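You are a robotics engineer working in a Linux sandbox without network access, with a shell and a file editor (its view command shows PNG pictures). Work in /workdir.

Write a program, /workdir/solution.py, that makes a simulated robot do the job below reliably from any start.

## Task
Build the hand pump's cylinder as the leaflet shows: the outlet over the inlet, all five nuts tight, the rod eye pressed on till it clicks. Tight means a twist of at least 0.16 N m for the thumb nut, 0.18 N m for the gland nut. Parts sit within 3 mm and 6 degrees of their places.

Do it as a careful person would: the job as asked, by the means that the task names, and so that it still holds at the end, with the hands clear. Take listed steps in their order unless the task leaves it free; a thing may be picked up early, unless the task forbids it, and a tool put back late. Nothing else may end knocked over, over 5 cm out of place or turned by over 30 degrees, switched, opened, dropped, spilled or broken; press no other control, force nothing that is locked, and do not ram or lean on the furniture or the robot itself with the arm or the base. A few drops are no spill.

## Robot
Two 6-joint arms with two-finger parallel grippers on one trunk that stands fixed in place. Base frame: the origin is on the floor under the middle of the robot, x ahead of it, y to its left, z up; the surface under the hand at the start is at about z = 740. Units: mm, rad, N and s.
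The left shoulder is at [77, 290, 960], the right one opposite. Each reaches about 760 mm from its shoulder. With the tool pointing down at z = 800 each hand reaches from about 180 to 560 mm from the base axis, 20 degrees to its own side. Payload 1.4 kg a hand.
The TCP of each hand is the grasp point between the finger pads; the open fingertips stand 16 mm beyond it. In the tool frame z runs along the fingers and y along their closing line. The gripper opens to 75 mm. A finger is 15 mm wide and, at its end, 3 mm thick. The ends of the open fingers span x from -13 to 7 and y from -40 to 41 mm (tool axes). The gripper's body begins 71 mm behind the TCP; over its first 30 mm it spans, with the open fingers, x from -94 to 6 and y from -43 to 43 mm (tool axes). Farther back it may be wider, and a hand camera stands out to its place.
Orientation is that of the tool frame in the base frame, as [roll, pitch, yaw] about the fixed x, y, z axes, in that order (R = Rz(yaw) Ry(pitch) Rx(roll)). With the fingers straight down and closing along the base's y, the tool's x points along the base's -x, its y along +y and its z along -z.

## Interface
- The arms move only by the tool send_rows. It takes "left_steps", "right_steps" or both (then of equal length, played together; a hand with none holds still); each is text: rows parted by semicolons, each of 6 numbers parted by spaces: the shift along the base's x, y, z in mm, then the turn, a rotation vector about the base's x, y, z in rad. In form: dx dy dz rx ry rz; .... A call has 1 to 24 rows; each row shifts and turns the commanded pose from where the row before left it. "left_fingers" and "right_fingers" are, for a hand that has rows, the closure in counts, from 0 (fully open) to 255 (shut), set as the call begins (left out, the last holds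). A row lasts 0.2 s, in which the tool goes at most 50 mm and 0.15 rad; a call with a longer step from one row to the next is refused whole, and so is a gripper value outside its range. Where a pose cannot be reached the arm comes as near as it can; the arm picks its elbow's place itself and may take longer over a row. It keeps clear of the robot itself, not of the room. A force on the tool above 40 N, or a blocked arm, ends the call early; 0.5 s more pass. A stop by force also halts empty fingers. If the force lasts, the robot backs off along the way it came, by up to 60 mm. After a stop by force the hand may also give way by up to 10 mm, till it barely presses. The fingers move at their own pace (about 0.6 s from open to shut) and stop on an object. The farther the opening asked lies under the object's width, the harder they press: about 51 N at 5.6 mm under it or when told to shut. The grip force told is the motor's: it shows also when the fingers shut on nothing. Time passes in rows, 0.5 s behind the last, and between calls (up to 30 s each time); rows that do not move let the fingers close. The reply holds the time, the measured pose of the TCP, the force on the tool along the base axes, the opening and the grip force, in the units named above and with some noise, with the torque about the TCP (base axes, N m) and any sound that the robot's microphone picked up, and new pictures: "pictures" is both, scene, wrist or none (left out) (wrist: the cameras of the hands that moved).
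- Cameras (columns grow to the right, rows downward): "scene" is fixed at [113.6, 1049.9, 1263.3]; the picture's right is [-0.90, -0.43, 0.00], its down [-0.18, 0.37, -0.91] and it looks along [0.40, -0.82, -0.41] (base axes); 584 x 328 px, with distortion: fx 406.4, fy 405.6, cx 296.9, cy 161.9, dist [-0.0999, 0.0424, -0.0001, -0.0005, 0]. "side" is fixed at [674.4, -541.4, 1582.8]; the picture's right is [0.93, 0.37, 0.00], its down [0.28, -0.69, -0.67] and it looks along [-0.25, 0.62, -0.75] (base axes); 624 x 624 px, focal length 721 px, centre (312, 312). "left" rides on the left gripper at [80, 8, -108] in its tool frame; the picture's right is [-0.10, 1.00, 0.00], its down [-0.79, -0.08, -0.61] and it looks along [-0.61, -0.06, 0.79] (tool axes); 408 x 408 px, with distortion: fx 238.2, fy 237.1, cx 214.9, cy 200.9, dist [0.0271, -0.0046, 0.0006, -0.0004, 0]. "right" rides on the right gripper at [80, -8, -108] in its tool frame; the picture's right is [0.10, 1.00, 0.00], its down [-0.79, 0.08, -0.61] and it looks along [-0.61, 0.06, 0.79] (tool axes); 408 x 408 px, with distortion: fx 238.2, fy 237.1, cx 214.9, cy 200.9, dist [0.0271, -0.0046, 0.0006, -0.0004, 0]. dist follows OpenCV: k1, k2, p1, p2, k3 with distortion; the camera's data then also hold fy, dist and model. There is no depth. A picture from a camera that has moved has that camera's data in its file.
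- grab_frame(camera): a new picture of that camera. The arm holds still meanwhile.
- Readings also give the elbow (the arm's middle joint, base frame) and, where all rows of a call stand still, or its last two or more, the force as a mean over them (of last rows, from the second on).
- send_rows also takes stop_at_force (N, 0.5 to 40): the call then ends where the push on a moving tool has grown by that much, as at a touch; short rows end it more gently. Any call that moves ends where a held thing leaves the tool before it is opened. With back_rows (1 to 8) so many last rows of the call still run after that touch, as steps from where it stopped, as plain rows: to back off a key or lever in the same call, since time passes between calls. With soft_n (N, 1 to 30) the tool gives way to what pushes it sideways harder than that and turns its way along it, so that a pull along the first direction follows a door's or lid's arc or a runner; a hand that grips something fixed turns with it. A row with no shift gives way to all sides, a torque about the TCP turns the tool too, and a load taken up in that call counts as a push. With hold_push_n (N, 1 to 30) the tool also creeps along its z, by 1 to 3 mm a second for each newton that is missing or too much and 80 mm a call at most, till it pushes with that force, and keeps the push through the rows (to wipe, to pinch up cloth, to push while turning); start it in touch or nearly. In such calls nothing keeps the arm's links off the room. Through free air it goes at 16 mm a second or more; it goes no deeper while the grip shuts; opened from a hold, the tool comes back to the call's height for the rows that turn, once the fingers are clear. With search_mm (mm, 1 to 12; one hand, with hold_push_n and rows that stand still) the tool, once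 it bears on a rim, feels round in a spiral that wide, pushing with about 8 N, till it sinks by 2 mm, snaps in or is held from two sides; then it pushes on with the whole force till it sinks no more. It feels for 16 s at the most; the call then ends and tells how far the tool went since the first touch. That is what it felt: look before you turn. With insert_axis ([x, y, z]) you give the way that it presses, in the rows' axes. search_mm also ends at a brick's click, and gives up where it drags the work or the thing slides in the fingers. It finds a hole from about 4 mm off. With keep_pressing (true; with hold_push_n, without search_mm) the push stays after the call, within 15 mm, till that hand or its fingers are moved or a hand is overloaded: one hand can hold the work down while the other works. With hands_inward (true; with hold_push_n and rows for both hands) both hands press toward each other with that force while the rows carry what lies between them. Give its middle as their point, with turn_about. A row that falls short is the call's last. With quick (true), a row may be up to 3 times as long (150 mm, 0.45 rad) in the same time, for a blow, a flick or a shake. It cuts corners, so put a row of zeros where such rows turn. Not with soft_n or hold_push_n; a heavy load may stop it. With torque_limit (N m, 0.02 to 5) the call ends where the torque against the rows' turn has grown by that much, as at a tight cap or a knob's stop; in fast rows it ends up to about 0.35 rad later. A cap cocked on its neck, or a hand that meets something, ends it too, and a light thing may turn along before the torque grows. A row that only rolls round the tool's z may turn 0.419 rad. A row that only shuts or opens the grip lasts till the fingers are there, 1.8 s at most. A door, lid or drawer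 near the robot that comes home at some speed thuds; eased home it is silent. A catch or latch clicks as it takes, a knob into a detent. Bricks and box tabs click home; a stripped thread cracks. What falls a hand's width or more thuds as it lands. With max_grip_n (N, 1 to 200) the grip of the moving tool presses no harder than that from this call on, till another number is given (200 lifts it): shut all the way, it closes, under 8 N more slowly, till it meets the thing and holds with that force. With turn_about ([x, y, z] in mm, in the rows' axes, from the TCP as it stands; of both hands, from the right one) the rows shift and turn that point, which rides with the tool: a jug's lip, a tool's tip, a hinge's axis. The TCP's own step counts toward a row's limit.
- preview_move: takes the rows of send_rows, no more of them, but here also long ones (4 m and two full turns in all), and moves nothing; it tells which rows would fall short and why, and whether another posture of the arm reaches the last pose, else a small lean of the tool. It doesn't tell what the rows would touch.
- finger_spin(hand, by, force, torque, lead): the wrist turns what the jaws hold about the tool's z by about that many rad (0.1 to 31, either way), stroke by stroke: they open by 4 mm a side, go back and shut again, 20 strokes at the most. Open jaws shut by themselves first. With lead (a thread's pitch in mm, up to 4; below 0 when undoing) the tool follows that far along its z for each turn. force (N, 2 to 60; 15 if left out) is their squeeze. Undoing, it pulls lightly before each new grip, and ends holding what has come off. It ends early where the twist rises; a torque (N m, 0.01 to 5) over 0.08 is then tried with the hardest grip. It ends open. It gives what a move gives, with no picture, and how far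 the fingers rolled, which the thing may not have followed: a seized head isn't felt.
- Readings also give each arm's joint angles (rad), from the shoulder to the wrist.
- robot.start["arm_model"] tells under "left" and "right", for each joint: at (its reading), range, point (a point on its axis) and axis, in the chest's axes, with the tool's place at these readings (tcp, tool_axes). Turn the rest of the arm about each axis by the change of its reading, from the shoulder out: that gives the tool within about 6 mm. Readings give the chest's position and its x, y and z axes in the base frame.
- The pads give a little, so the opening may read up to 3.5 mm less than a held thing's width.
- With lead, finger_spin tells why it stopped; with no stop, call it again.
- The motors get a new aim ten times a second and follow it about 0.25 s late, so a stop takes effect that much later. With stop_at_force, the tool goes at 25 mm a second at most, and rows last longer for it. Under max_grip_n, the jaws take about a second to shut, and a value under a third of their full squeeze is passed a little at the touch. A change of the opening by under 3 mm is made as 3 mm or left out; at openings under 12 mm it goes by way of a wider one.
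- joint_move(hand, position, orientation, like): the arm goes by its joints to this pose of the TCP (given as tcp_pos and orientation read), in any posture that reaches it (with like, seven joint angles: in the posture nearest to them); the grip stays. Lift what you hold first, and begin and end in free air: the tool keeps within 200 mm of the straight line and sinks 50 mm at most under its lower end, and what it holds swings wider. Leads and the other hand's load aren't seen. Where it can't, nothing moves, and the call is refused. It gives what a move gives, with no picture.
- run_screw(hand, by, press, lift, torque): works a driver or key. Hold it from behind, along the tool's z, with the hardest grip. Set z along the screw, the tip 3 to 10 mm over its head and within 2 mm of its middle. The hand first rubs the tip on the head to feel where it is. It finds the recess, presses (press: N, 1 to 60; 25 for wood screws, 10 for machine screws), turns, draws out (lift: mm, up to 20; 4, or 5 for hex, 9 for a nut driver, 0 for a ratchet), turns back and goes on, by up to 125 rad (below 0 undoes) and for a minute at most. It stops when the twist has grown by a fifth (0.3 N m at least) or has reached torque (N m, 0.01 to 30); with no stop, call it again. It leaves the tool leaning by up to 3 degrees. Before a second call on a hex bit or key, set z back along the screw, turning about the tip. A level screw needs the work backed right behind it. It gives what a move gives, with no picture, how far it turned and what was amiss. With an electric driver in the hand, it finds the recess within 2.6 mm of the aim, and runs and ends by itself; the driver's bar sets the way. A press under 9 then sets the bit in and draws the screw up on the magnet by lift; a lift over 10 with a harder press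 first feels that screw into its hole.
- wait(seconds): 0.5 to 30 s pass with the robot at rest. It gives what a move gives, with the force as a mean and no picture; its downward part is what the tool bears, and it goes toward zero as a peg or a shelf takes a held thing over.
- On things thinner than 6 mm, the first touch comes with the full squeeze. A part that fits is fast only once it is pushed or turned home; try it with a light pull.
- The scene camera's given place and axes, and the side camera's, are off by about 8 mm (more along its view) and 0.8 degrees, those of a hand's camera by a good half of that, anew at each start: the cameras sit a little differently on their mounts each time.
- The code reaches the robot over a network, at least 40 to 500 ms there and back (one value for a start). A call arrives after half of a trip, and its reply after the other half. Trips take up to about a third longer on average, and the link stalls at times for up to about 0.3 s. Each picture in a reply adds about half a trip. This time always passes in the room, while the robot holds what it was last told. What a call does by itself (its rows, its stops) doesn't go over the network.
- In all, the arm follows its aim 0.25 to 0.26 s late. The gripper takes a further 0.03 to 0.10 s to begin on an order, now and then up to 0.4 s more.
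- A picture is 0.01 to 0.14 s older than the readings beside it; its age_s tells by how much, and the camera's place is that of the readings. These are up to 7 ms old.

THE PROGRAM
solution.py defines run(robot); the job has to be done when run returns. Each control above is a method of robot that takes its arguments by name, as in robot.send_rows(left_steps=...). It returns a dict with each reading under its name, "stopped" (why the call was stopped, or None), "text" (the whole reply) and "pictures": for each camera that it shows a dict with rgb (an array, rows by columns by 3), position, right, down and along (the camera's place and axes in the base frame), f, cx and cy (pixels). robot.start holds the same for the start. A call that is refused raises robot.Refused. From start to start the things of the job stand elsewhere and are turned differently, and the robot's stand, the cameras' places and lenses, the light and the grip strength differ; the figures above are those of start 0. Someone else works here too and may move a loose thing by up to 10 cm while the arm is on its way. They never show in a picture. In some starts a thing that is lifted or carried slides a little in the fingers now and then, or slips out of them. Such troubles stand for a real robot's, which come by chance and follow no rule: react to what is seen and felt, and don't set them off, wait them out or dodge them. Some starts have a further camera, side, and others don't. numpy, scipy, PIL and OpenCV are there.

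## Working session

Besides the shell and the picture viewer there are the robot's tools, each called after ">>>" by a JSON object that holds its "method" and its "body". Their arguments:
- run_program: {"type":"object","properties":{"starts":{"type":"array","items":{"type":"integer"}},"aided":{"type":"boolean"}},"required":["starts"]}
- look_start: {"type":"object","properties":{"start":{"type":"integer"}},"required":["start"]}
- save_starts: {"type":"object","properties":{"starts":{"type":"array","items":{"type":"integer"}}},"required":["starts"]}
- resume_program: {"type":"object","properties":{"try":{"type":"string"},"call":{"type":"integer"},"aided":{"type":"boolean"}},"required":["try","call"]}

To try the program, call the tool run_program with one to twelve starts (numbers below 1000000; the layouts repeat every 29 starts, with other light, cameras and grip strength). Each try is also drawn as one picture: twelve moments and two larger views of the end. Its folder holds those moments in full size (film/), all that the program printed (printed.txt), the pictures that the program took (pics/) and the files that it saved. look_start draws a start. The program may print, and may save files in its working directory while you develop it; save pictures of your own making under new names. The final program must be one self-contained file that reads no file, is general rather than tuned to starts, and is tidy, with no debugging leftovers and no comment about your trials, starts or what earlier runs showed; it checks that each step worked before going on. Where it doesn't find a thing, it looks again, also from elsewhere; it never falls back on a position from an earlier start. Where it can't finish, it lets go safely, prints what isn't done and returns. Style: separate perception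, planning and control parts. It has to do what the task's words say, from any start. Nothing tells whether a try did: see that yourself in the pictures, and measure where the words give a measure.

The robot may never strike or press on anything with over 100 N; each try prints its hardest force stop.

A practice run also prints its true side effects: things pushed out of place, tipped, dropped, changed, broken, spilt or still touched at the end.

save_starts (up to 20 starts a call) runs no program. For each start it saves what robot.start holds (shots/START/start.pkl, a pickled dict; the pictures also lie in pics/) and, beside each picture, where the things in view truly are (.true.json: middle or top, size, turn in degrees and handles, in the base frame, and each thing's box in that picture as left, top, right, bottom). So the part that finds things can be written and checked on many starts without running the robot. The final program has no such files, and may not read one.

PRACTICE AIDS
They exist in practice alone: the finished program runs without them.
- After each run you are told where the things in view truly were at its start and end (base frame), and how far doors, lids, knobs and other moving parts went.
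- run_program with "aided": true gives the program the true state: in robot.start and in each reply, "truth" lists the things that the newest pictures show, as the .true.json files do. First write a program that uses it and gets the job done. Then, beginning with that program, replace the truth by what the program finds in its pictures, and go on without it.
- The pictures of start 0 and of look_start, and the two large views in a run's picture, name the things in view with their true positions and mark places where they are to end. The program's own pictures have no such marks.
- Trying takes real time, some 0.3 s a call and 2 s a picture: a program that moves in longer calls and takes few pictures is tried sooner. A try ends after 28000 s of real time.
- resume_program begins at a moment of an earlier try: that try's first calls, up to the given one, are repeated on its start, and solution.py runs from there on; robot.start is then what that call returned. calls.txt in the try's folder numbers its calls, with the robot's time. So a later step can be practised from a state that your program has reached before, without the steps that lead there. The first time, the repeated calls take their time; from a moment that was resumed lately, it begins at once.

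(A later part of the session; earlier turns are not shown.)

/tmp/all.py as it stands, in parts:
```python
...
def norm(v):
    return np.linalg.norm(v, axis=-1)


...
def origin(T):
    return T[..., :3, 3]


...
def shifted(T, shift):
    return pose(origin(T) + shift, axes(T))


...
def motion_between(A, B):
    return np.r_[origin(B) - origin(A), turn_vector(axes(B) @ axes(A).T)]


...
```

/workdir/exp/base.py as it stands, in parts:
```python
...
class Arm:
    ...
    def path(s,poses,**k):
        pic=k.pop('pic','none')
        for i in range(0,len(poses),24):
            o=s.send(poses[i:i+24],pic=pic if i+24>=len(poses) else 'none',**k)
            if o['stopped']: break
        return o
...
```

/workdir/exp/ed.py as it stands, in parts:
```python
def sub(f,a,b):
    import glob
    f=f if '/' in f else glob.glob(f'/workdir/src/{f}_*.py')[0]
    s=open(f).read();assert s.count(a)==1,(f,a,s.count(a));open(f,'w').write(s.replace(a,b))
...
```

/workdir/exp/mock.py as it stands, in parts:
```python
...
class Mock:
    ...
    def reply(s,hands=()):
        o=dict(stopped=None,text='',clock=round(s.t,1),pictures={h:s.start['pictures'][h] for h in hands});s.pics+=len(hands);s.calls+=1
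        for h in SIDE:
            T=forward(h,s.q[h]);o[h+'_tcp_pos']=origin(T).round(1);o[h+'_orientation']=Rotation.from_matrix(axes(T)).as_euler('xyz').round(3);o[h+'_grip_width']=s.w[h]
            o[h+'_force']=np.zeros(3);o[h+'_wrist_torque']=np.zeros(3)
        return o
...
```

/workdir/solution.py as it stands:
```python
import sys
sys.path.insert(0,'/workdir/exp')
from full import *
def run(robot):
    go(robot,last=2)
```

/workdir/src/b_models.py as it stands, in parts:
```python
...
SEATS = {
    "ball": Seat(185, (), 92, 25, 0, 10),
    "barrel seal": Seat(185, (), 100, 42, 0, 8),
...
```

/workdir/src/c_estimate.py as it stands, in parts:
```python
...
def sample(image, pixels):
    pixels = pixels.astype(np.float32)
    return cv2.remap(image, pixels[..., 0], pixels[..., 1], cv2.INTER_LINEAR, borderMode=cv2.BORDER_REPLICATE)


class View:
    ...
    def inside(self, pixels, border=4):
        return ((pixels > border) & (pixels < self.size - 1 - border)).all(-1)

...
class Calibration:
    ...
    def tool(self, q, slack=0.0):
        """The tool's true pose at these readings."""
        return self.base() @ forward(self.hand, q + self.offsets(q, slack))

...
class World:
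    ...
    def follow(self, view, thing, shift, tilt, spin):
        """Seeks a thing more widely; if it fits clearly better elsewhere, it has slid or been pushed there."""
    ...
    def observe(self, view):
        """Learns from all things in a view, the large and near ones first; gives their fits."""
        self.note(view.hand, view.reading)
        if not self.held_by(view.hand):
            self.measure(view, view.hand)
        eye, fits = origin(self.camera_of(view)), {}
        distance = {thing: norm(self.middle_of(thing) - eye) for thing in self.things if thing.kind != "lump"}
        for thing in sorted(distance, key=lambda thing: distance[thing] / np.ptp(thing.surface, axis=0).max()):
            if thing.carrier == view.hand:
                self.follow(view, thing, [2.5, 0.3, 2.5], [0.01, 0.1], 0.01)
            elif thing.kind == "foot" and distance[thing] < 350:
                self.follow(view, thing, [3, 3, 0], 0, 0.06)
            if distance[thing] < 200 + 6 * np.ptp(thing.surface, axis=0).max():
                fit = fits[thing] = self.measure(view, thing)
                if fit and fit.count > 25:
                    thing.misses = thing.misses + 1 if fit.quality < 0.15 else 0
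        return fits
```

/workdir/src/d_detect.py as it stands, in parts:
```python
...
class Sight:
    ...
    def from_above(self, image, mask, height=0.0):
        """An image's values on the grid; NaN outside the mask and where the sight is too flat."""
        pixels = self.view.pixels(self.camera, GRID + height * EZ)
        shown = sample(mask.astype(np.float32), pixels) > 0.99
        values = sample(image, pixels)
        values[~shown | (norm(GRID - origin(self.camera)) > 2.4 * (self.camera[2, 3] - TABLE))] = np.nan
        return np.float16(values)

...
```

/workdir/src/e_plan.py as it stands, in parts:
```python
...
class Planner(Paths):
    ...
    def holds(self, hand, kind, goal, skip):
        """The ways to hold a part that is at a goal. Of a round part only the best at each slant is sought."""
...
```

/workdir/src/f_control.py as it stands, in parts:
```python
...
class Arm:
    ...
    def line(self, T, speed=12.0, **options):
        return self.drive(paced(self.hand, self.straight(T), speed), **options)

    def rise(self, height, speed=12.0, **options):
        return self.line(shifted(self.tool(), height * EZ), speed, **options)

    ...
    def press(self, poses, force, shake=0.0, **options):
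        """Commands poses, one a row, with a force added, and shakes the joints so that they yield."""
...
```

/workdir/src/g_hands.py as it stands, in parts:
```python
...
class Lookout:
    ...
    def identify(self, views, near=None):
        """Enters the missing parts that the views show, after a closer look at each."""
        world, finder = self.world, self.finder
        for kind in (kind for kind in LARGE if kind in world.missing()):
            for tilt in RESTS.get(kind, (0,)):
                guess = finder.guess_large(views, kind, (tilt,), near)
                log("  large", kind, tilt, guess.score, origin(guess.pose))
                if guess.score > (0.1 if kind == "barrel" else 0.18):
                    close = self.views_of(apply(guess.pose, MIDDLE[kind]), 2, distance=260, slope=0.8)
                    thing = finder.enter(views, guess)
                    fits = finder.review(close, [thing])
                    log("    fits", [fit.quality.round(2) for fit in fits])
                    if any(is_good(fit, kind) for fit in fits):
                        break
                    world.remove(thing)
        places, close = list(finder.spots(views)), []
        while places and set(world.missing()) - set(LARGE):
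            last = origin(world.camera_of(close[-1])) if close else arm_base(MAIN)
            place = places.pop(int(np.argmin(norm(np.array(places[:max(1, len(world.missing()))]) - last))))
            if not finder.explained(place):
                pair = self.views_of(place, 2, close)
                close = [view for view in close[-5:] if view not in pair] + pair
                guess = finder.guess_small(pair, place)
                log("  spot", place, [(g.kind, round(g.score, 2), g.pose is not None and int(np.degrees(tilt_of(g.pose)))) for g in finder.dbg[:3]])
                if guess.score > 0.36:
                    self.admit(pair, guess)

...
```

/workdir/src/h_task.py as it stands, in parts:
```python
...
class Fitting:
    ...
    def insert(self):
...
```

```bash
cd /workdir; cat src/h_task.py; cat shim.sh exp/full.py exp/ed.py exp/show.py
```

```text
# ======================================================================================
# Control: fitting a part and turning a nut
# ======================================================================================


class Fitting:
    """Brings the part that the main hand holds over the pump down into its place."""

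    def __init__(self, hands, thing, goal):
        self.hands, self.world, self.arm, self.thing = hands, hands.world, hands.arms[MAIN], thing
        self.foot, self.seat = self.world.the("foot"), SEATS[thing.kind]
        self.place = goal  # in the foot's frame

    def pose_at(self, z):
        """The part's pose in the foot's frame; one that goes on the piston's rod follows that rod."""
        point = origin(self.place) * [1, 1, 0] + z * EZ
        if self.seat.above > PISTON_TOP and (self.thing.kind != "head" or z > 185):
            rod = self.world.the("piston").local
            point = apply(rod, (min(z, PISTON_TOP) - rod[2, 3]) * EZ) * [1, 1, 0] + z * EZ
        return pose(point, axes(self.place))

    def tool(self, z):
        return self.foot.local @ self.pose_at(z) @ inverse(self.thing.local)

    def height(self):
        return (inverse(self.foot.local) @ self.world.pose_of(self.thing))[2, 3]

    def touching(self, motion, *arguments, **options):
        """Makes a motion in which the part may bear on the pump, and looks at where both then are."""
        self.world.loosen(self.thing, 0.15, 0.005, 0.005)
        self.world.loosen(self.foot, [0.1, 0.1, 0], 0, 0.001)
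        if self.seat.above > PISTON_TOP:
            self.world.loosen(self.world.the("piston"), 0.0, 0.003)
        stopped = motion(*arguments, look=True, **options)
        T = inverse(self.foot.local) @ self.world.pose_of(self.thing)  #DBG
        log("    ", motion.__name__, origin(T), np.degrees(T[:2, 2]).round(1), self.arm.reply[MAIN + "_force"], stopped or "")
        self.hands.check_hold(self.arm, self.thing)

    def wander(self, radius, force=1.5):
        """Slides the part round in a spiral on what it rests on."""
        angle, reach = self.hands.planner.random.uniform(0, 7) + np.arange(22.0), np.r_[np.linspace(0.5, radius, 21), 0]
        poses = shifted(self.tool(self.height() - 1.5), reach[:, None] * (about(EZ, angle) @ EX))
        self.touching(self.arm.drive, self.arm.reachable(poses), free=False, force=force)

    def enter(self, entry):
        """Gets the part started on a rod's end or in an opening: aims just above it, then tries and feels round."""
        arm, bias, tries = self.arm, np.zeros(3), 0
        for attempt in range(10):
            arm.poise(shifted(self.tool(entry + 12), bias), shifted(self.tool(entry), bias))
            arm.line(shifted(self.tool(entry + 1.5), bias), 5.0, look=True)
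            self.hands.check_hold(arm, self.thing)
            miss = origin(self.world.pose_of(self.thing)) - origin(self.foot.local @ self.pose_at(entry + 1.5))
            log("    miss", miss)
            if norm(miss[:2]) < 0.7 + 0.15 * attempt:
                self.touching(arm.line, shifted(self.tool(entry - 3.5), bias), 3.0, free=False)
                if self.height() > entry - 2:
                    self.touching(arm.press, [self.tool(entry - 3)] * 6, -min(self.seat.push, 4 + 3 * tries, 12) * EZ, 1.0)
                for radius in (1.6, 2.4 + 0.4 * tries):
                    if self.height() > entry - 2:
                        self.wander(radius)
                if self.height() < entry - 2:
                    return
                tries += 1
            else:
                bias -= np.clip(miss, -2, 2) / (1.5 + attempt / 2)
            arm.line(self.tool(entry + 12), 6.0, free=False)
        raise Mishap(f"the {self.thing.kind} does not go on")

    def push(self, goal):
        """Pushes the part down to a height, harder while it stays behind; gives whether it got there."""
        force, step, stalls = 0.0, 8.0, 0
        for _ in range(30):
            z = self.height()
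            if z < goal + 0.8 or stalls > 1:
                break
            to = max(z - step, goal - 1)
            self.touching(self.arm.press, [self.tool(level) for level in np.r_[np.linspace(z, to, 5), to]], -force * EZ, 1.0)
            gone = z - self.height()
            log("       force", force)
            stalls += force == self.seat.push and gone < 0.5
            force = np.clip(force + np.clip(0.5 * (self.height() - to) + 3 * (gone < 1), -5, 6), 0, self.seat.push)
            step = np.clip(2 * gone, 2, 20)
        return self.height() < goal + 2.5

    def release(self):
        """Lets go, and draws the hand up clear of the pump."""
        arm, thing, z = self.arm, self.thing, self.height()
        falls = self.seat.rest < z - 5
        if thing.kind not in DROPPED:
            arm.line(arm.tool(), free=False)
        arm.set_grip(GRIPS[thing.kind].width + 7)
        self.world.place(thing, self.pose_at(self.seat.rest if falls else z), [0.4, 0.4, 1.5], 0.006, 0.02, self.foot)
        tips = apply(arm.tool(), 16 * EZ)[2] - TABLE
        arm.rise(max(self.seat.above, z + 2 * MIDDLE[thing.kind][2] + 14) - tips, 8.0, look=True, free=False)
        fit = arm.fits.get(thing)  #DBG
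        log("  released", fit and (fit.quality.round(2), fit.surprise.round(1), fit.count), origin(thing.local))

    def lower(self, z, tolerance, attempts):
        """Comes down to a height without touching anything, well centred."""
        self.arm.line(self.tool(z + 16), 8.0, look=True)
        self.hands.descend(self.arm, lambda: self.tool(z), 16, tolerance, attempts, look=True, slack=2.0)
        self.hands.check_hold(self.arm, self.thing)

    def seat_barrel(self):
        """The barrel takes its seal down over the foot's boss."""
        for _ in range(4):
            self.lower(BOSS_TOP + 8, 0.8, 4)
            if self.push(self.seat.release):
                return
            self.wander(2.5, 6.0)
            if self.push(self.seat.release):
                return
        raise Mishap("the barrel does not go down")

    def insert(self):
        seat, kind = self.seat, self.thing.kind
        if kind in DROPPED:
            self.lower(self.place[2, 3], 0.7 if kind == "ball" else 0.35, 8)
        elif kind == "barrel":
            self.seat_barrel()
        else:
            for entry in seat.entries:
                self.arm.line(self.tool(entry + 12), 8.0, free=False)
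                self.enter(entry)
            if not self.push(seat.release) and not (kind in ("gland seal", "buffer") and self.height() < 190):
                raise Mishap(f"the {kind} does not go down")

    def run(self):
        try:
            self.insert()
        except Mishap:
            self.arm.rise(max(5.0, TABLE + self.seat.above + origin(inverse(self.thing.local))[2] - self.arm.tool()[2, 3]),
                          8.0, free=False)
            raise
        self.release()


class Spanner:
    """Turns a nut that sits on its thread with the main hand's fingers, stroke by stroke."""

    def __init__(self, hands, nut):
        self.hands, self.world, self.arm, self.nut = hands, hands.world, hands.arms[MAIN], nut
        self.grip, self.opening = GRIPS[nut.kind], GRIPS[nut.kind].width + 9
        yaws, best = heading(MAIN, self.world.middle_of(nut)) + np.radians(np.arange(-130, 131, 5.0)), (0,)
        for self.pitch in np.radians([0, 10, 20]):
            q = hands.planner.joints(MAIN, self.tool(yaws))
            able = joint_room(q) > 0.04
            able[able] = hands.planner.clearance(MAIN, q[able], self.opening, [nut]) > 3
            stretch = yaws[largest_patch(able)]
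            if len(stretch) > best[0] + 3:
                best = len(stretch), self.pitch, stretch[-1], stretch[0]
        if best[0] < 8:
            raise Mishap(f"no room to turn the {nut.kind}")
        _, self.pitch, self.first, self.last = best
        log("  spanner", self.pitch, self.first - self.last)

    def tool(self, yaw, rise=0.0):
        point = apply(self.world.pose_of(self.nut), self.grip.point) + np.asarray(rise)[..., None] * EZ
        return pose(point, tool_axes(yaw, self.pitch)) @ pose([0.5, 0, self.grip.depth - 17])

    def yaw(self):
        closing = self.arm.tool()[:3, 1]
        middle = (self.first + self.last) / 2
        return middle + wrap(np.arctan2(closing[1], closing[0]) - np.pi / 2 - middle)

    def swing(self, to, step, opening, lead=0.0, force=0.0, **options):
        """Sets the fingers, then rolls the hand round the nut; it sinks by the lead for each turn."""
        arm, start = self.arm, self.yaw()
        turned = (to - start) * np.r_[np.linspace(0, 1, 2 + int(abs(to - start) / step))[1:], 1]
        commands = arm.led(arm.reachable(self.tool(start + turned, lead * turned / (2 * np.pi))))[0]
        commands -= force * jacobian(MAIN, commands[-1])[2] / 1000 / STIFFNESS
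        return arm.send(np.vstack([joints_for(MAIN, arm.aim), commands]), opening, quick=step > 0.14, **options)

    def __enter__(self):
        self.hands.travel(MAIN, self.tool(self.first, 45), opening=self.opening, look=True)
        self.hands.descend(self.arm, lambda: self.tool(self.first), 25, 1.0)
        return self

    def __exit__(self, *error):
        self.arm.set_grip(self.opening)
        self.world.loosen(self.world.the("foot"), [0.5, 0.5, 0], 0, 0.02)
        self.arm.rise(45, 8.0, look=True, free=False)

    def run_down(self, seated):
        """Spins the nut with a light grip until it is about at its seat and sinks no further."""
        heights = []
        for stroke in range(26):
            started = stroke > 1 and heights[-1] < heights[0] - 0.8
            self.world.loosen(self.nut, [0, 0, 0.6])
            self.swing(self.last, 0.4, 0, 1.0, 0 if started else 2.5 + stroke / 3, look=True,
                       max_grip_n=12 if self.nut.kind == "thumb nut" else 22)
            heights.append(self.nut.local[2, 3])
            log("    stroke", heights[-1], self.arm.width, self.arm.lag[5] * 1e3, self.arm.reply[MAIN + "_force"])
            if not self.hands.holds(self.arm, self.nut.kind):
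                raise Mishap(f"the {self.nut.kind} is not between the fingers")
            if stroke > 2 and heights[-1] < seated + 2 and heights[-1] > heights[-3] - 0.7:
                return
            self.swing(self.first, 0.4, self.opening)
        raise Mishap(f"the {self.nut.kind} does not run down")

    def tighten(self, twist):
        """Turns with the hardest grip until the nut has twice withstood the twist, with some to spare."""
        arm, held = self.arm, 0
        for _ in range(16):
            arm.set_grip(0, 200)
            start = self.yaw()  #DBG
            stopped = self.swing(max(self.last, self.yaw() - 1.6), 0.08, None, 1.0, 10.0, torque_limit=twist + 0.07)
            slipping = 0 if stopped else (abs(arm.lag[5]) - abs(arm.lead[:, 5]).mean()) * STIFFNESS[5]
            log("    tighten", start - self.yaw(), slipping, stopped)
            held = held + 1 if "torque" in (stopped or "") or slipping > twist + 0.02 else 0
            if held == 2:
                return
            self.world.loosen(self.world.the("foot"), [0.3, 0.3, 0], 0, 0.02)
            self.swing(self.first, 0.4, self.opening, look=True)
        raise Mishap(f"the {self.nut.kind} does not get tight")


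# ======================================================================================
# The task
# ======================================================================================

TWIST = {"thumb nut": 0.16, "gland nut": 0.18}  # N m
NUT_SEATS = {"thumb nut": 156.5, "gland nut": 164.5}


class Builder(Hands):
    """Follows the leaflet, step by step; a step that goes wrong is tried again after a fresh look."""

    def __init__(self, robot):
        super().__init__(robot)
        self.fitted, self.site_limit = {}, 3.0

    def empty_hands(self):
        for hand, arm in self.arms.items():
            for thing in self.world.held_by(hand):
                self.check_hold(arm, thing)
                self.put(thing, self.planner.refuges(thing, hand))

    def tidy(self):
        """Puts down what is still held, and finds again what is no longer where it was."""
        world = self.world
        self.empty_hands()
        if not world.every("foot"):
            self.search()
        if not world.every("foot"):
            raise Mishap("the foot was not found")
        if world.the("foot").misses > 1:
            self.find_foot()
        for thing in world.loose():
            if thing.misses > 1:
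                log("  gone", thing.kind)
                self.last_seen = world.middle_of(thing)
                world.remove(thing)
        if self.last_seen is not None:
            near, self.last_seen = self.last_seen, None
            self.search(near)

    def attempt(self, step, *arguments):
        for _ in range(9):
            try:
                self.tidy()
                self.place_foot()
                return step(*arguments)
            except Mishap as mishap:
                print(f"{mishap}.")
        raise Mishap("a step failed too often")

    def place_foot(self):
        """Draws the foot to where the main hand reaches over it, after clearing its way."""
        planner, foot, arm = self.planner, self.world.the("foot"), self.arms[MAIN]
        for _ in range(12):
            if planner.site_cost(origin(foot.local)) <= self.site_limit:
                return
            in_the_way = planner.choose_site()
            log("site", planner.site, [thing.kind for thing in in_the_way])
            if in_the_way:
                self.move(in_the_way[0])
            elif planner.site is None:
                self.site_limit = planner.site_cost(origin(foot.local)) + 8
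            else:
                grasp = planner.towing_grasp()
                self.close_on(foot, grasp)
                start, way = arm.tool(), (planner.site - origin(foot.local)) * [1, 1, 0]
                for shift, speed in ((3 * EZ, 3.0), (way + 3 * EZ, 7.0)):
                    arm.line(shifted(start, shift), speed, free=False, force=-3.0)
                    log("  tow", motion_between(shifted(start, shift), arm.tool()), arm.reply[MAIN + "_force"], arm.width)
                arm.press([shifted(start, way)] * 7, np.zeros(3), 1.0)
                foot.local = shifted(foot.local, (origin(arm.tool()) - origin(start)) * [1, 1, 0])
                self.world.loosen(foot, [8, 8, 0], 0, 0.2)
                self.site_limit, planner.site = planner.site_cost(planner.site) + 8, None
                arm.set_grip(grasp.opening)
                arm.rise(grasp.rise + 15, 8.0, free=False)
                self.find_foot()

    def fetch(self, kind, place):
        """Gets a part of this kind into the main hand, held so that it can go to its place."""
        world = self.world
        for _ in range(8):
            if not any(thing.kind == kind for thing in world.loose()):
                self.search()
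            things = [thing for thing in world.loose() if thing.kind == kind]
            if not things:
                raise Mishap(f"no {kind} was found")
            thing = min(things, key=lambda thing: reach_of(MAIN, origin(thing.local)) + 200 * tilt_of(thing.local))
            if self.move(thing, self.planner.seat_goals(kind, place)):
                return thing
        raise Mishap(f"the {kind} could not be brought to the pump")

    def sits(self, thing):
        """Whether the hand's camera shows a part in its place, at once or from other sides."""
        arm, eyes, point = self.arms[MAIN], [], self.world.middle_of(thing)
        while not arm.sees(thing) and len(eyes) < 3:
            eyes.append(origin(self.world.camera_of(arm.view)))
            self.view_from(*self.planner.viewpoint(point, eyes, [MAIN], self.lowest()))
            fit = arm.fits.get(thing)  #DBG
            log("  sits", fit and (fit.quality.round(2), fit.surprise.round(1), fit.count), origin(thing.local))
        return arm.sees(thing)

    def install(self, kind, number=None):
        world, place = self.world, np.zeros(3) if number is None else ROD_PLACES[number]
        thing = self.fetch(kind, place)
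        if kind == "ball":
            R = tool_axes(0, 0.1).T
            thing.local = pose(apply(thing.local, MIDDLE[kind]) - R @ MIDDLE[kind], R)
        into_foot = inverse(world.the("foot").local)
        goal = self.carry(thing, self.planner.seat_goals(kind, place))
        Fitting(self, thing, into_foot @ goal.pose).run()
        if not self.sits(thing):
            print(f"The {kind} could not be seen in its place.")
        self.fitted[kind, number] = thing

    def run_down(self, kind, number=None):
        with Spanner(self, self.fitted[kind, number]) as spanner:
            spanner.run_down(NUT_SEATS[kind])

    def tighten(self, kind, number=None):
        with Spanner(self, self.fitted[kind, number]) as spanner:
            spanner.tighten(TWIST[kind])

    def steps(self):
        """The leaflet's steps: what each does, the method that does it, and its arguments."""
        crosswise = (0, 2, 1, 3)
        steps = [("fit", self.install, (kind,)) for kind in ("ball", "barrel seal", "barrel", "piston", "disc", "head")]
        for number in crosswise:
            steps += [("fit", self.install, ("thumb nut", number)), ("run down", self.run_down, ("thumb nut", number))]
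        steps += [("tighten", self.tighten, ("thumb nut", number)) for number in crosswise]
        steps += [("fit", self.install, ("gland seal",)), ("fit", self.install, ("gland nut",)),
                  ("run down", self.run_down, ("gland nut",)), ("tighten", self.tighten, ("gland nut",))]
        return steps + [("fit", self.install, (kind,)) for kind in ("buffer", "eye")]

    def withdraw(self):
        """Leaves the hands empty and clear of the work."""
        for action, arguments in [(self.empty_hands, ())] + [(self.park, (hand,)) for hand in SIDE]:
            try:
                action(*arguments)
            except Mishap as mishap:
                print(f"{mishap}.")


def run(robot):
    builder = Builder(robot)
    steps = builder.steps()
    try:
        builder.survey()
        while steps:
            builder.attempt(steps[0][1], *steps[0][2])
            steps.pop(0)
    except (Mishap, robot.Refused) as problem:
        print(f"Stopped: {problem}.")
    builder.withdraw()
    print("Not done: " + ", ".join(f"{verb} {arguments[0]}" for verb, _, arguments in steps) if steps else "The cylinder is built.")
#!/bin/sh
# usage: shim.sh module "args"
printf "import sys\nsys.path.insert(0,'/workdir/exp')\nfrom $1 import *\ndef run(robot):\n    go(robot,$2)\n" > /workdir/solution.py
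"""runs the builder with logging and checkpoints; RESUME=(path) to go on from one"""
from lib import *
import lib,traceback,resource
cv2.setNumThreads(1)
class Spy:
    def __init__(s,robot): s.r=robot;s.start=robot.start;s.n=0;s.Refused=robot.Refused;s.truth=[];s.clock=0;s.pics=0
    def __getattr__(s,name):
        f=getattr(s.r,name)
        def call(**k):
            o=f(**k);s.n+=1;s.clock=o.get('clock',s.clock);s.pics+=len(o.get('pictures') or {})
            if o.get('truth'): s.truth=true_things(o['truth'])
            extra=[l for l in o['text'].split('\n') if l and not l.startswith(('left_','right_','chest','clock','stops so','left joints allow','right joints allow','truth'))]
            if extra: lib.log(f'[{s.n}]',' | '.join(extra)[:200])
            if os.path.exists('/workdir/STOP') or os.path.exists('STOP'): raise KeyboardInterrupt
            return o
        return call
SPY=[None];LOG=[None]
def log(*a):
    t=' '.join(str(np.round(x,2) if isinstance(x,(float,np.ndarray,np.floating)) else x) for x in a).replace('np.float64','').replace('np.float32','')
    LOG[0].write(f'{SPY[0].n:4d} {t}\n');LOG[0].flush()
def say(*a):
    log('!!',*a);print(f'[{SPY[0].n}]',*a)
lib.log=log;lib.print=say
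def save(job,k):
    keep={}
    for h,a in job.arms.items():
        keep[h]=a.robot,a.reply,a.view._maps;a.robot=None;a.reply={k:v for k,v in a.reply.items() if k!='pictures'};a.view._maps=None
    room=job.world.table_room;job.world.table_room=np.float16(room);sm={h:a.view.smooth for h,a in job.arms.items()}
    for a in job.arms.values(): a.view.smooth=None
    pickle.dump((SPY[0].n,k,job),open(f'ck_{SPY[0].n}.pkl','wb'));job.world.table_room=room
    for h,a in job.arms.items(): a.robot,a.reply,a.view._maps=keep[h];a.view.smooth=sm[h]
def load(path):
    n,k,job=pickle.load(open(path,'rb'));job.world.table_room=np.float64(job.world.table_room)
    for a in job.arms.values(): a.view.smooth=cv2.GaussianBlur(a.view.rgb.astype(np.float32),(0,0),.6)
    for t in job.world.things: t.shapes,t.surface=SHAPES[t.kind],SURFACE[t.kind]
    return n,k,job
_take=Arm.take
def take(self,reply):
    _take(self,reply)
    if self.hand in (reply.get('pictures') or {}):
        W=self.world;p={k:v for k,v in reply['pictures'][self.hand].items() if k!='rgb'}
        pickle.dump((SPY[0].n,self.hand,p,tuple(self.view.reading),{h:a.values.copy() for h,a in W.arms.items()},[(t.kind,W.pose_of(t),t.carrier if isinstance(t.carrier,str) else None,self.fits.get(t) and self.fits[t][3:]) for t in W.things],[t for _,_,t in SPY[0].truth]),open('views.pkl','ab'))
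Arm.take=take
def truly(job,kind,p):
    T=[(norm(origin(P)[:2]-p[:2]),t) for k,P,t in SPY[0].truth if k==kind]
    if not T: return ''
    t=min(T,key=lambda x:x[0])[1];return f"z{t['foot_top_z'][0]-740:.0f}"+(f" tilt{t['tilt']}" if t['tilt']>1 and kind!='ball' else '')
def go(robot,resume=None,last=99,hook=None):
    spy=SPY[0]=Spy(robot);LOG[0]=open('log.txt','w');out=[];t0=time.time()
    try:
        if resume:
            spy.n,k,job=load(resume)
            for a in job.arms.values(): a.robot=spy
        else:
            job=Builder(spy);k=0;job.survey();out.append(f'survey@{spy.n} missing {job.world.missing()}')
            for t in job.world.things: log('have',t.kind,job.world.middle_of(t),int(np.degrees(tilt_of(t.local))),t.score)
            save(job,0)
        if hook: return hook(job)
        steps=job.steps()
        while k<min(last,len(steps)):
            verb,f,a=steps[k];log('=====',k,verb,a,spy.clock);job.attempt(f,*a);k+=1;save(job,k);th=job.fitted[(a+(None,))[:2]]
            out.append(f"{verb[0] if verb!='fit' else a[0]}@{spy.n} {truly(job,a[0],origin(job.world.pose_of(th)))}".strip())
        job.withdraw();out.append('END')
    except Mishap as e: say('Stopped',e);job.withdraw()
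    except BaseException: log(traceback.format_exc());print(traceback.format_exc()[-700:])
    finally: print(', '.join(out),f't={spy.clock} pics={spy.pics} real={time.time()-t0:.0f} cpu={time.process_time():.0f} mem={resource.getrusage(0).ru_maxrss//1000}')
def sub(f,a,b):
    import glob
    f=f if '/' in f else glob.glob(f'/workdir/src/{f}_*.py')[0]
    s=open(f).read();assert s.count(a)==1,(f,a,s.count(a));open(f,'w').write(s.replace(a,b))
def swap(f,start,end,new):
    """replace from the line that holds start up to (not including) the text end"""
    import glob
    f=f if '/' in f else glob.glob(f'/workdir/src/{f}_*.py')[0]
    s=open(f).read();assert s.count(start)==1,(f,start,s.count(start));i=s.index(start);j=s.index(end,i+1) if end else len(s);open(f,'w').write(s[:i]+new+s[j:])
"""show.py run call[:kind[:half]] ... : overlays of logged views"""
from lib import *
import lib
lib.log=lambda *a:None
def records(run):
    d=glob.glob(f'/workdir/runs/{run}*')[0] if not os.path.isdir(f'/workdir/runs/{run}') else f'/workdir/runs/{run}';R=[];f=open(d+'/views.pkl','rb')
    while True:
        try: R.append(pickle.load(f))
        except Exception: break
    out=[]
    for h in SIDE:
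        P=sorted(glob.glob(d+f'/pics/*_{h}.png'),key=lambda p:int(os.path.basename(p).split('_')[0]));Q=[r for r in R if r[1]==h]
        out+=[r+(p,) for r,p in zip(Q[::-1],P[::-1])]
    return sorted(out,key=lambda r:r[0])
def view_of(r): return View(r[1],dict(r[2],rgb=np.array(Image.open(r[-1]).convert('RGB'))),Reading(*r[3]))
def world_of(r):
    W=World(MOUNTS);v=view_of(r)
    for h in SIDE: W.readings[h]=v.reading;W.arms[h].values=r[4][h].copy();W.arms[h].last_joints=v.reading.joints
    W.covariance*=.001
    for k,T,c,f in r[5]:
        t=W.add(k,T,.5,.005,.005);t.fit=f
        if c==r[1]: W.place(t,inverse(W.pose_of(c))@T,.5,.01,.01,c)
    return W,v
if __name__=='__main__':
    R=records(sys.argv[1]);ims=[]
    for a in sys.argv[2:]:
        raw=a.endswith('r') and a[-2] in ':0123456789';a=(a[:-1] if raw else a).split(':');r=min(R,key=lambda r:abs(r[0]-int(a[0])));W,v=world_of(r)
        if len(a)>1 and a[1] and not W.every(a[1].replace('_',' ')): W,v=world_of(r[:5]+(next(x for x in R if x[0]>r[0] and a[1].replace('_',' ') in [t[0] for t in x[5]])[5],)+r[6:])
        if len(a)>1 and a[1]:
            half=int(a[2]) if len(a)>2 and a[2] else 50;k=max(1,200//half);cam=W.camera_of(v)
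            th=min(W.every(a[1].replace('_',' ')),key=lambda t:norm(W.middle_of(t)-origin(W.pose_of(v.hand))));u=np.clip(v.pixels(cam,W.middle_of(th)).astype(int),half,408-half)
            if raw: W.things=[]
            im=overlay(W,v,k,fingers=not raw)[(u[1]-half)*k:(u[1]+half)*k,(u[0]-half)*k:(u[0]+half)*k].copy()
        else:
            if raw: W.things=[]
            im=overlay(W,v,1,fingers=not raw)
        cv2.putText(im,str(r[0]),(3,14),0,.5,(255,255,0));ims.append(im)
    sheet(ims,min(4,len(ims)))
```

```bash
cd /workdir; cat exp/lib.py; cat > /tmp/e.py <<'E'
import sys;sys.path.insert(0,'exp')
from ed import *
sub('d','''        shown = sample(mask.astype(np.float32), pixels) > 0.99
''','''        shown = (sample(mask.astype(np.float32), pixels) > 0.99) & self.view.inside(pixels)
''')
sub('g','''                if guess.score > 0.36:''','''                if guess.score > (0.36 if guess.kind == "ball" else 0.5):''')
sub('h','''                for shift, speed in ((3 * EZ, 3.0), (way + 3 * EZ, 7.0)):
                    arm.line(shifted(start, shift), speed, free=False, force=-3.0)
                    log("  tow", motion_between(shifted(start, shift), arm.tool()), arm.reply[MAIN + "_force"], arm.width)
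                arm.press([shifted(start, way)] * 7, np.zeros(3), 1.0)
''','''                arm.rise(3, 3.0, free=False, force=-3.0)
                aim = way + 3 * EZ
                for _ in range(3):
                    arm.line(shifted(start, aim), 7.0, free=False, force=-3.0)
                    short = (origin(start) + way - origin(arm.tool())) * [1, 1, 0]
                    log("  tow", motion_between(shifted(start, way), arm.tool()), arm.reply[MAIN + "_force"], arm.width)
                    if norm(short) < 6 or not self.holds(arm, "foot"):
                        break
                    aim = aim + short * min(1, 25 / norm(short))
                arm.press([shifted(start, way - short)] * 7, np.zeros(3), 1.0)
''')
sub('c','''                self.follow(view, thing, [2.5, 0.3, 2.5], [0.01, 0.1], 0.01)''','''                swings = thing.kind == "barrel seal"  # it is held by its wall
                self.follow(view, thing, [2.5, 0.3 + 0.3 * swings, 2.5 + 1.5 * swings], [0.01 + 0.1 * swings, 0.1], 0.01)''')
sub('b','"ball": Seat(185, (), 92, 25, 0, 10)','"ball": Seat(185, (), 92, 23, 0, 10)')
E
python3 /tmp/e.py; grep -n "tow\|foot" runs/030_start0/log.txt | head -20; ./shim.sh full "resume='/workdir/runs/030_start0/ck_147.pkl',last=8"
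```

```text
import sys,pickle,glob,time,json,os
for _f in sorted(glob.glob('/workdir/src/*.py')): exec(compile(open(_f).read(),_f,'exec'))
from PIL import Image
np.set_printoptions(precision=2,suppress=True,linewidth=170)
NAME={'valve ball':'ball','barrel seal':'barrel seal','clear barrel':'barrel','pump piston':'piston','valve disc':'disc','cylinder head':'head','gland seal':'gland seal','rubber buffer':'buffer','thumb nut':'thumb nut','gland nut':'gland nut','rod eye':'eye','cylinder foot':'foot','parts board':'board'}
def true_things(truth):
    out=[]
    for t in truth:
        k=NAME.get(t['name'])
        if not k: continue
        T=pose([*t['centre'][:2],t['foot_top_z'][0]],about(EZ,np.radians(t['yaw'])))
        if k=='board': T[2,3]=740
        if k in('foot','head'): T=T@pose([-12.5,0,0])
        if not any(o[0]==k and norm(origin(o[1])-origin(T))<.1 for o in out): out.append((k,T,t))
    return out
def shot_truth(s): return true_things([t for f in glob.glob(f'/workdir/shots/{s}/pics/*.true.json') for t in json.load(open(f))['things']])
def sheet(ims,cols,name='/workdir/v/a.png'):
    h=max(i.shape[0] for i in ims);w=max(i.shape[1] for i in ims);W=np.zeros((h*((len(ims)+cols-1)//cols),w*cols,3),np.uint8)
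    for i,im in enumerate(ims): W[(i//cols)*h:(i//cols)*h+im.shape[0],(i%cols)*w:(i%cols)*w+im.shape[1]]=im
    Image.fromarray(W).save(name)
def overlay(W,v,k=2,gamma=.7,fingers=True):
    im=cv2.resize((255*(v.rgb/255.)**gamma).astype(np.uint8),None,fx=k,fy=k,interpolation=cv2.INTER_CUBIC);cam=W.camera_of(v)
    for t in W.things+[v.hand]*fingers:
        o=W.outline(v,t.shapes if t!=v.hand else [FingerPair(v.reading.width)],W.pose_of(t),t)
        for u in v.pixels(cam,o.points): cv2.circle(im,tuple((((u+.5)*k-.5)*16).astype(int)),10,(0,255,0),-1,cv2.LINE_AA,4)
    return im
def read_pose(o,h): return pose(o[h+'_tcp_pos'],Rotation.from_euler('xyz',o[h+'_orientation']).as_matrix())
1:  24   large foot 0 0.48 [490.  134.  739.5]
26:  64    moved foot [ 1.82  0.39  0.02 -0.    0.    0.02] 0.46 2.92 0.86
41:  90 have foot [490.6  134.39 823.  ] 0 0.48
57:  92   hover foot ((0.73), (2.5), 455)
61:  99   tow [ 0.07  0.34 -2.56 -0.    0.    0.  ] [-3.4, 1.5, -4.2] 5.4
62: 100   tow [22.07 -9.88 -1.38 -0.04 -0.07 -0.01] [6.6, -3.5, -7.5] 5.4
63: 105   foot 0.48 [ 0.4  -0.12  0.51  0.    0.    0.01]
```

>>> {"method": "resume_program", "body": {"try": "030_start0", "call": 147, "aided": true}}

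```text
start 0: the program ran to its end; ended at 1018 s after 178 calls; force stops 0; side effects: none; picture: runs/031_start0/film.png
truly, at the start (base frame, mm): valve ball middle [638.0, 112.0, 749.0], turned -70.0 degrees; barrel seal middle [531.0, -42.0, 762.0], turned 0.0 degrees; clear barrel middle [494.0, 402.0, 797.0], turned -146.0 degrees; pump piston middle [616.0, 47.0, 821.0], turned -174.0 degrees; valve disc middle [532.0, -127.0, 762.0], turned 0.0 degrees; cylinder head middle [338.0, 382.0, 757.0], turned 146.0 degrees; gland seal middle [471.0, -27.0, 762.0], turned 0.0 degrees; rubber buffer middle [706.0, -151.0, 745.0], turned 75.0 degrees; thumb nut middle [353.0, -60.0, 747.0], turned -4.0 degrees; thumb nut middle [345.0, -239.0, 747.0], turned -176.0 degrees; thumb nut middle [482.0, -219.0, 759.0], turned 160.0 degrees; thumb nut middle [357.0, 100.0, 747.0], turned -175.0 degrees; gland nut middle [415.0, -265.0, 748.0], turned 58.0 degrees; rod eye middle [401.0, -175.0, 761.0], turned 140.0 degrees; cylinder foot middle [494.0, 121.0, 824.0], turned -90.0 degrees; parts board middle [472.0, -112.0, 752.0], turned -90.0 degrees
truly, at the end (base frame, mm): valve ball middle [401.0, 192.0, 772.0], turned -98.0 degrees; barrel seal middle [402.0, 191.0, 765.0], turned 80.0 degrees; clear barrel middle [400.0, 191.0, 825.0], turned -158.0 degrees; pump piston middle [401.0, 191.0, 866.0], turned -162.0 degrees; valve disc middle [399.0, 192.0, 803.0], turned 15.0 degrees; cylinder head middle [402.0, 178.0, 897.0], turned -91.0 degrees; gland seal middle [471.0, -27.0, 762.0], turned 0.0 degrees; rubber buffer middle [706.0, -151.0, 745.0], turned 75.0 degrees; thumb nut middle [353.0, -60.0, 747.0], turned -4.0 degrees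; thumb nut middle [345.0, -239.0, 747.0], turned -176.0 degrees; thumb nut middle [482.0, -219.0, 759.0], turned 160.0 degrees; thumb nut middle [435.0, 157.0, 902.0], turned -86.0 degrees; gland nut middle [415.0, -265.0, 748.0], turned 58.0 degrees; rod eye middle [400.0, -176.0, 761.0], turned -130.0 degrees; cylinder foot middle [401.0, 179.0, 824.0], turned -91.0 degrees; parts board middle [473.0, -112.0, 752.0], turned -90.0 degrees
barrel@172 z27, piston@196 z44, disc@222 z60, head@257 z137, thumb nut@286 z162, r@323 z155, END t=1017.8 pics=87 real=863 cpu=39 mem=203
```

```bash
cd /workdir; cut -c1-170 runs/031_start0/log.txt
```

```text
 147 ===== 2 fit ('barrel',) 0
 147 move barrel left [ 2.8  20.    0.07] from [490.61 402.95 739.21] 0 to None
 148   hover barrel ((0.55), (0.3), 195)
 150     miss [1.51 0.07 1.46]
 151   width 52.7
 152   held ((0.56), (1.3), 215) [ 0.13 -0.33  0.18  0.    0.   -0.  ] 52.7
 156     miss [-0.87  0.08 -1.36]
 159     miss [1.16 0.21 0.9 ]
 162     miss [ 0.48 -1.04  1.58]
 163      press [ 1.13  0.28 49.1 ] [0.1 0. ] [1.2, -0.4, -0.3] 
 163        force 0.0
 164      press [ 0.6  -1.5  43.65] [ 0.2 -0.1] [0.3, 0.1, -0.4] 
 164        force 1.76
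 165      press [ 0.21 -1.17 37.36] [ 0.2 -0. ] [-0.9, 0.3, 3.1] 
 165        force 3.51
 166      press [ 0.22 -1.68 28.39] [0.3 0.1] [0.5, 1.2, 3.2] 
 166        force 5.82
 167      press [ 0.17 -1.59 28.08] [0.2 0.1] [-0.8, 1.6, 7.7] 
 167        force 7.02
 168      press [ 0.33 -1.58 27.87] [0.2 0. ] [0.2, 0.0, 13.0] 
 168        force 11.05
 169      press [ 0.24 -0.95 27.21] [0. 0.] [-1.4, 1.8, 15.0] 
 169        force 14.95
 172   released ((0.69), (2.9), 166) [ 0.09 -0.34 26.73]
 172 ===== 3 fit ('piston',) 637.9
 172 move piston left [ 2.78 38.    0.22] from [612.58  47.83 740.46] 0 to None
 173   hover piston ((0.81), (8.8), 54)
 175     miss [-1.37  0.49 -1.53]
 176   width 8.9
 177   held ((0.73), (6.2), 125) [-1.03 -0.3   0.57  0.   -0.02 -0.  ] 8.9
 181     miss [-2.78  1.58  0.57]
 184     miss [-0.79 -0.21 -2.39]
 185      line [  1.08  -0.21 136.53] [0.5 0.1] [2.4, -0.3, 0.2] 
 186      press [  0.41  -2.1  129.88] [0.5 0. ] [0.5, 0.1, -0.6] 
 186        force 0.0
 187      press [ -0.25  -3.98 118.7 ] [0.6 0.4] [0.0, 0.6, -0.9] 
 187        force 0.68
 188      press [  0.03  -3.38 100.66] [0.8 0.5] [0.6, 0.1, 0.0] 
 188        force 1.73
 189      press [-1.02 -2.59 80.99] [0.6 0.4] [0.9, -1.3, 0.3] 
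 189        force 2.71
 190      press [-0.69 -2.05 63.  ] [0.6 0.1] [-0.1, -0.4, -0.4] 
 190        force 2.88
 191      press [ 0.02 -1.45 45.63] [ 0.5 -0.1] [0.9, 0.2, 3.1] 
 191        force 3.88
 192      press [-0.19 -1.2  45.42] [ 0.4 -0. ] [-2.9, 1.3, 4.9] 
 192        force 5.2
 193      press [ 0.21 -0.77 44.78] [ 0.2 -0.1] [-2.6, 0.5, 10.6] 
 193        force 9.41
 196   released ((0.79), (1.5), 74) [-0.09 -0.05 44.24]
 196 ===== 4 fit ('disc',) 687.0
 196 move disc left [ 4.18 38.    0.28] from [ 529.17 -126.6   760.32] 0 to None
 197   hover disc ((0.84), (0.6), 96)
 199     miss [ 2.42 -2.33 10.28]
 202     miss [-0.09 -0.75  3.57]
 205     miss [-1.49  0.38  0.85]
 206   width 36.2
 207   held ((0.84), (1.5), 87) [ 0.48  0.12  0.32 -0.    0.01  0.  ] 36.2
 211     miss [1.1  0.44 2.57]
 214     miss [ 0.07 -0.28 -3.66]
 215      line [  0.72  -2.28 205.73] [ 0.2 -0.5] [1.0, 0.1, 0.2] 
 216      press [ -1.04  -6.51 193.94] [0.7 1.3] [0.6, -0.5, 0.3] 
 217      press [  0.22  -2.12 190.28] [ 0.4 -0.1] [0.2, -0.3, 0.2] 
 217        force 0.0
 218      press [ -0.25  -3.11 184.54] [0.6 0.3] [0.2, -0.1, 1.8] 
 218        force 2.17
 220 [220] heard: thud
 221   released None [-0.04 -0.6  60.  ]
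 222   sits ((0.78), (6.8), 51) [-0.49 -1.23 60.23]
 222 ===== 5 fit ('head',) 741.5
 222 move head left [  2.89 -10.     0.24] from [345.17 376.59 737.13] 0 to None
 223   hover head ((0.71), (0.9), 240)
 225     miss [1.17 1.18 0.98]
 228     miss [-0.02 -0.55  0.32]
 229   width 20.0
 230   held ((0.81), (1.0), 267) [-0.7   0.01 -0.22 -0.    0.   -0.  ] 20.0
 235     miss [-0.32  1.83 -3.92]
 238     miss [0.45 0.68 1.03]
 239      line [ -1.06  -2.17 201.42] [1.1 0.3] [0.1, -0.6, -1.3] 
 242     miss [-0.61  1.56 -2.26]
 245     miss [0.63 0.81 2.28]
 248     miss [ 0.66 -0.52  0.16]
 249      line [ -1.42  -0.21 157.81] [0.6 0.2] [1.8, -1.0, -1.2] 
 250      press [ -1.1   -0.64 150.6 ] [ 0.5 -0. ] [1.4, 0.1, -0.8] 
 250        force 0.0
 251      press [ -1.37  -0.01 141.54] [-0.1 -0.6] [0.7, -0.1, -1.1] 
 251        force 0.39
 252      press [ -0.79  -0.27 138.04] [ 0.  -0.1] [0.8, -0.1, 1.0] 
 252        force 3.08
 253      press [ -0.16  -0.24 137.86] [-0.1 -0.1] [-0.4, 0.0, 3.0] 
 253        force 4.1
 254      press [ -0.76  -0.48 136.84] [-0.  -0.1] [1.6, 1.6, 8.1] 
 254        force 8.03
 257   released ((0.77), (4.4), 216) [ -0.21  -0.44 137.28]
 257 ===== 6 fit ('thumb nut', 0) 815.2
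 257 move thumb nut left [  3.73 -10.     1.53] from [352.86 100.37 739.37] 0 to None
 259   hover thumb nut ((0.94), (2.2), 56)
 261     miss [-0.32 -4.01  2.35]
 264     miss [-1.37  0.85 -1.63]
 265   width 21.9
 266   held ((0.85), (1.0), 49) [-0.65 -0.02 -0.29  0.    0.    0.  ] 21.9
 270     miss [-1.63  0.03  0.6 ]
 273     miss [ 0.79 -1.08  0.56]
 276     miss [ 0.29  0.97 -0.68]
 279     miss [ 0.96  0.19 -0.57]
 280      line [ 34.    34.12 164.21] [0.2 0.1] [1.5, -1.9, 1.3] 
 281      press [ 34.29  33.8  163.66] [0.2 0.1] [0.0, -1.0, 2.1] 
 281        force 0.0
 282      press [ 34.01  34.04 163.79] [ 0.2 -0.1] [1.0, -0.8, 4.8] 
 282        force 3.0
 283      press [ 34.35  33.84 163.8 ] [ 0.2 -0.2] [0.2, -0.3, 2.6] 
 283        force 3.0
 286   released ((0.83), (0.3), 49) [ 34.1   34.03 164.15]
 286 ===== 7 run down ('thumb nut', 0) 875.9
 286   spanner 0.0 3.84
 290     miss [0.24 0.2  0.65]
 291     stroke 162.94 22.1 -33.69 [1.9, -0.7, 1.7]
 293     stroke 162.43 21.9 -37.84 [1.4, -1.3, 2.6]
 295     stroke 161.92 22.4 -38.25 [0.4, -1.7, 2.7]
 297     stroke 161.64 22.1 -31.79 [0.9, -1.7, 0.9]
 299     stroke 161.29 21.9 -40.27 [2.2, -1.6, 0.0]
 301     stroke 160.77 21.9 -43.79 [2.0, -0.8, 1.1]
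 303     stroke 160.35 21.9 -39.69 [1.1, -1.3, 0.5]
 305     stroke 159.95 21.9 -37.44 [1.0, -1.0, 0.1]
 307     stroke 159.34 21.9 -39.86 [0.9, -1.2, 0.3]
 309     stroke 158.74 21.9 -38.81 [0.4, -1.2, 0.2]
 311     stroke 158.27 22.4 -40.47 [1.4, -1.0, -0.1]
 313     stroke 157.73 21.9 -38.02 [1.1, -1.3, 0.8]
 315     stroke 157.4 21.9 -46.76 [2.1, -0.8, 0.0]
 317     stroke 156.88 21.9 -39.79 [1.6, -1.2, 0.2]
 319     stroke 156.47 21.9 -49.3 [2.5, -0.2, 0.2]
 321     stroke 156.28 21.9 -32.5 [1.8, -1.3, -0.8]
```

```bash
cd /workdir; export OMP_NUM_THREADS=1; cat exp/dims.py | head -40; grep -n "eye" runs/030_start0/log.txt | head; cd exp; python3 show.py 030 39:eye:40r 41:eye:40r 39:eye:40 41:eye:40
```

```text
from ins import *
from scipy.spatial import cKDTree
def fitdims(cases,make,D):
    """cases: (world,view,thing)"""
    keys=list(D);Ts=[W.pose_of(t) for W,v,t in cases]
    for reach in (4,3,2.5,2,1.5,1.5):
        n=len(keys);H=np.zeros((n+6*len(cases),)*2);b=np.zeros(len(H));S=make(D);S2=[make({**D,k:D[k]+.2}) for k in keys];qs=[]
        for i,(W,v,t) in enumerate(cases):
            T=Ts[i];cam=W.camera_of(v);o=W.outline(v,S,T,t,1.5)
            if len(o.points)<20: continue
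            px,nn=v.projected(cam,o);off,w=v.nearest_edges(px,nn,reach);qs.append(np.mean(w*np.exp(-off**2)));w=w/(1+(off/(.3*reach))**2)
            J=(v.flow(cam,o.points,origin(T))*nn[...,None]).sum(1);eye=apply(inverse(T),origin(cam));A=[]
            for s2 in S2:
                P=apply(T,joined(s.edges(eye,.05) for s in s2)[0]);d=P[cKDTree(P).query(o.points)[1]]-o.points;d-=o.directions*(d*o.directions).sum(1)[:,None]
                A.append((J[:,:3]*d).sum(1)/.2)
            A=np.c_[np.array(A).T,J];ix=np.r_[0:n,n+6*i:n+6*i+6];H[np.ix_(ix,ix)]+=A.T@(A*w[:,None]);b[ix]+=A.T@(w*off)
        H+=np.diag(np.r_[np.ones(n)*.3,np.tile([.3,.3,.3,3e3,3e3,3e3],len(cases))]);x=np.linalg.solve(H,b)
        for i,k in enumerate(keys): D[k]+=x[i]
        Ts=[nudged(T,x[n+6*i:n+6*i+6]) for i,T in enumerate(Ts)]
    sd=np.sqrt(np.diag(np.linalg.inv(H)))
    print({k:f'{v:.2f}±{s:.2f}' for (k,v),s in zip(D.items(),sd)},np.round(qs,2));return Ts
def ck(path,kind,hand='left',i=0):
    j=pickle.load(open('/workdir/runs/'+path,'rb'))[1];return j.world,j.arms[hand].view,j.world.every(kind)[i]
if __name__=='__main__':
    def head(D): return [block((-45,45),(-45,45),(5,D['top'])),Tube(D['br'],D['top'],D['bt'],D['bi']),Tube(D['pr'],45,70,frame=pose(D['pz']*EZ,about(EY,np.pi/2)),rims=(False,True))]+[Tube(D['h'],D['top'],D['top'],frame=pose(p*D['s']/34),rims=(False,True)) for p in ROD_PLACES]
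    fitdims([ck('019_start26/ck_head_in.pkl','head'),ck('019_start26/ck_head_in2.pkl','head'),ck('019_start26/ck_head.pkl','head'),ck('012_start26/ck_barrel_seal_held.pkl','head')],head,dict(top=19,br=9.8,bt=35,bi=5.3,pr=5.6,pz=12,h=3.4,s=34))
    def foot(D): return [block((-45,45),(-45,45),(D['b'],D['top'])),Tube(D['br'],D['top'],D['bt'],9.7),Tube(D['pr'],45,70,frame=pose(D['pz']*EZ,about(EY,np.pi/2)),rims=(False,True))]+[Tube(D['r'],D['top'],168,frame=pose(p*D['s']/34)) for p in ROD_PLACES]
    fitdims([ck(p,'foot') for p in('011_start26/ck_ball.pkl','012_start26/ck_barrel_seal_held.pkl','015_start26/ck_seal_over.pkl','019_start26/ck_disc.pkl','018_start26/ck_piston.pkl','016_start26/ck_barrel_low.pkl')],foot,dict(b=2,top=22.5,br=21.9,bt=44,pr=5.6,pz=12,r=2.8,s=34))
11:  41   spot [ 398. -178.  752.] [('eye', (0.57), 86), ('eye', (0.53), 84), ('eye', (0.51), 84)]
47:  90 have eye [ 397.77 -174.72  761.24] 88 0.57
```

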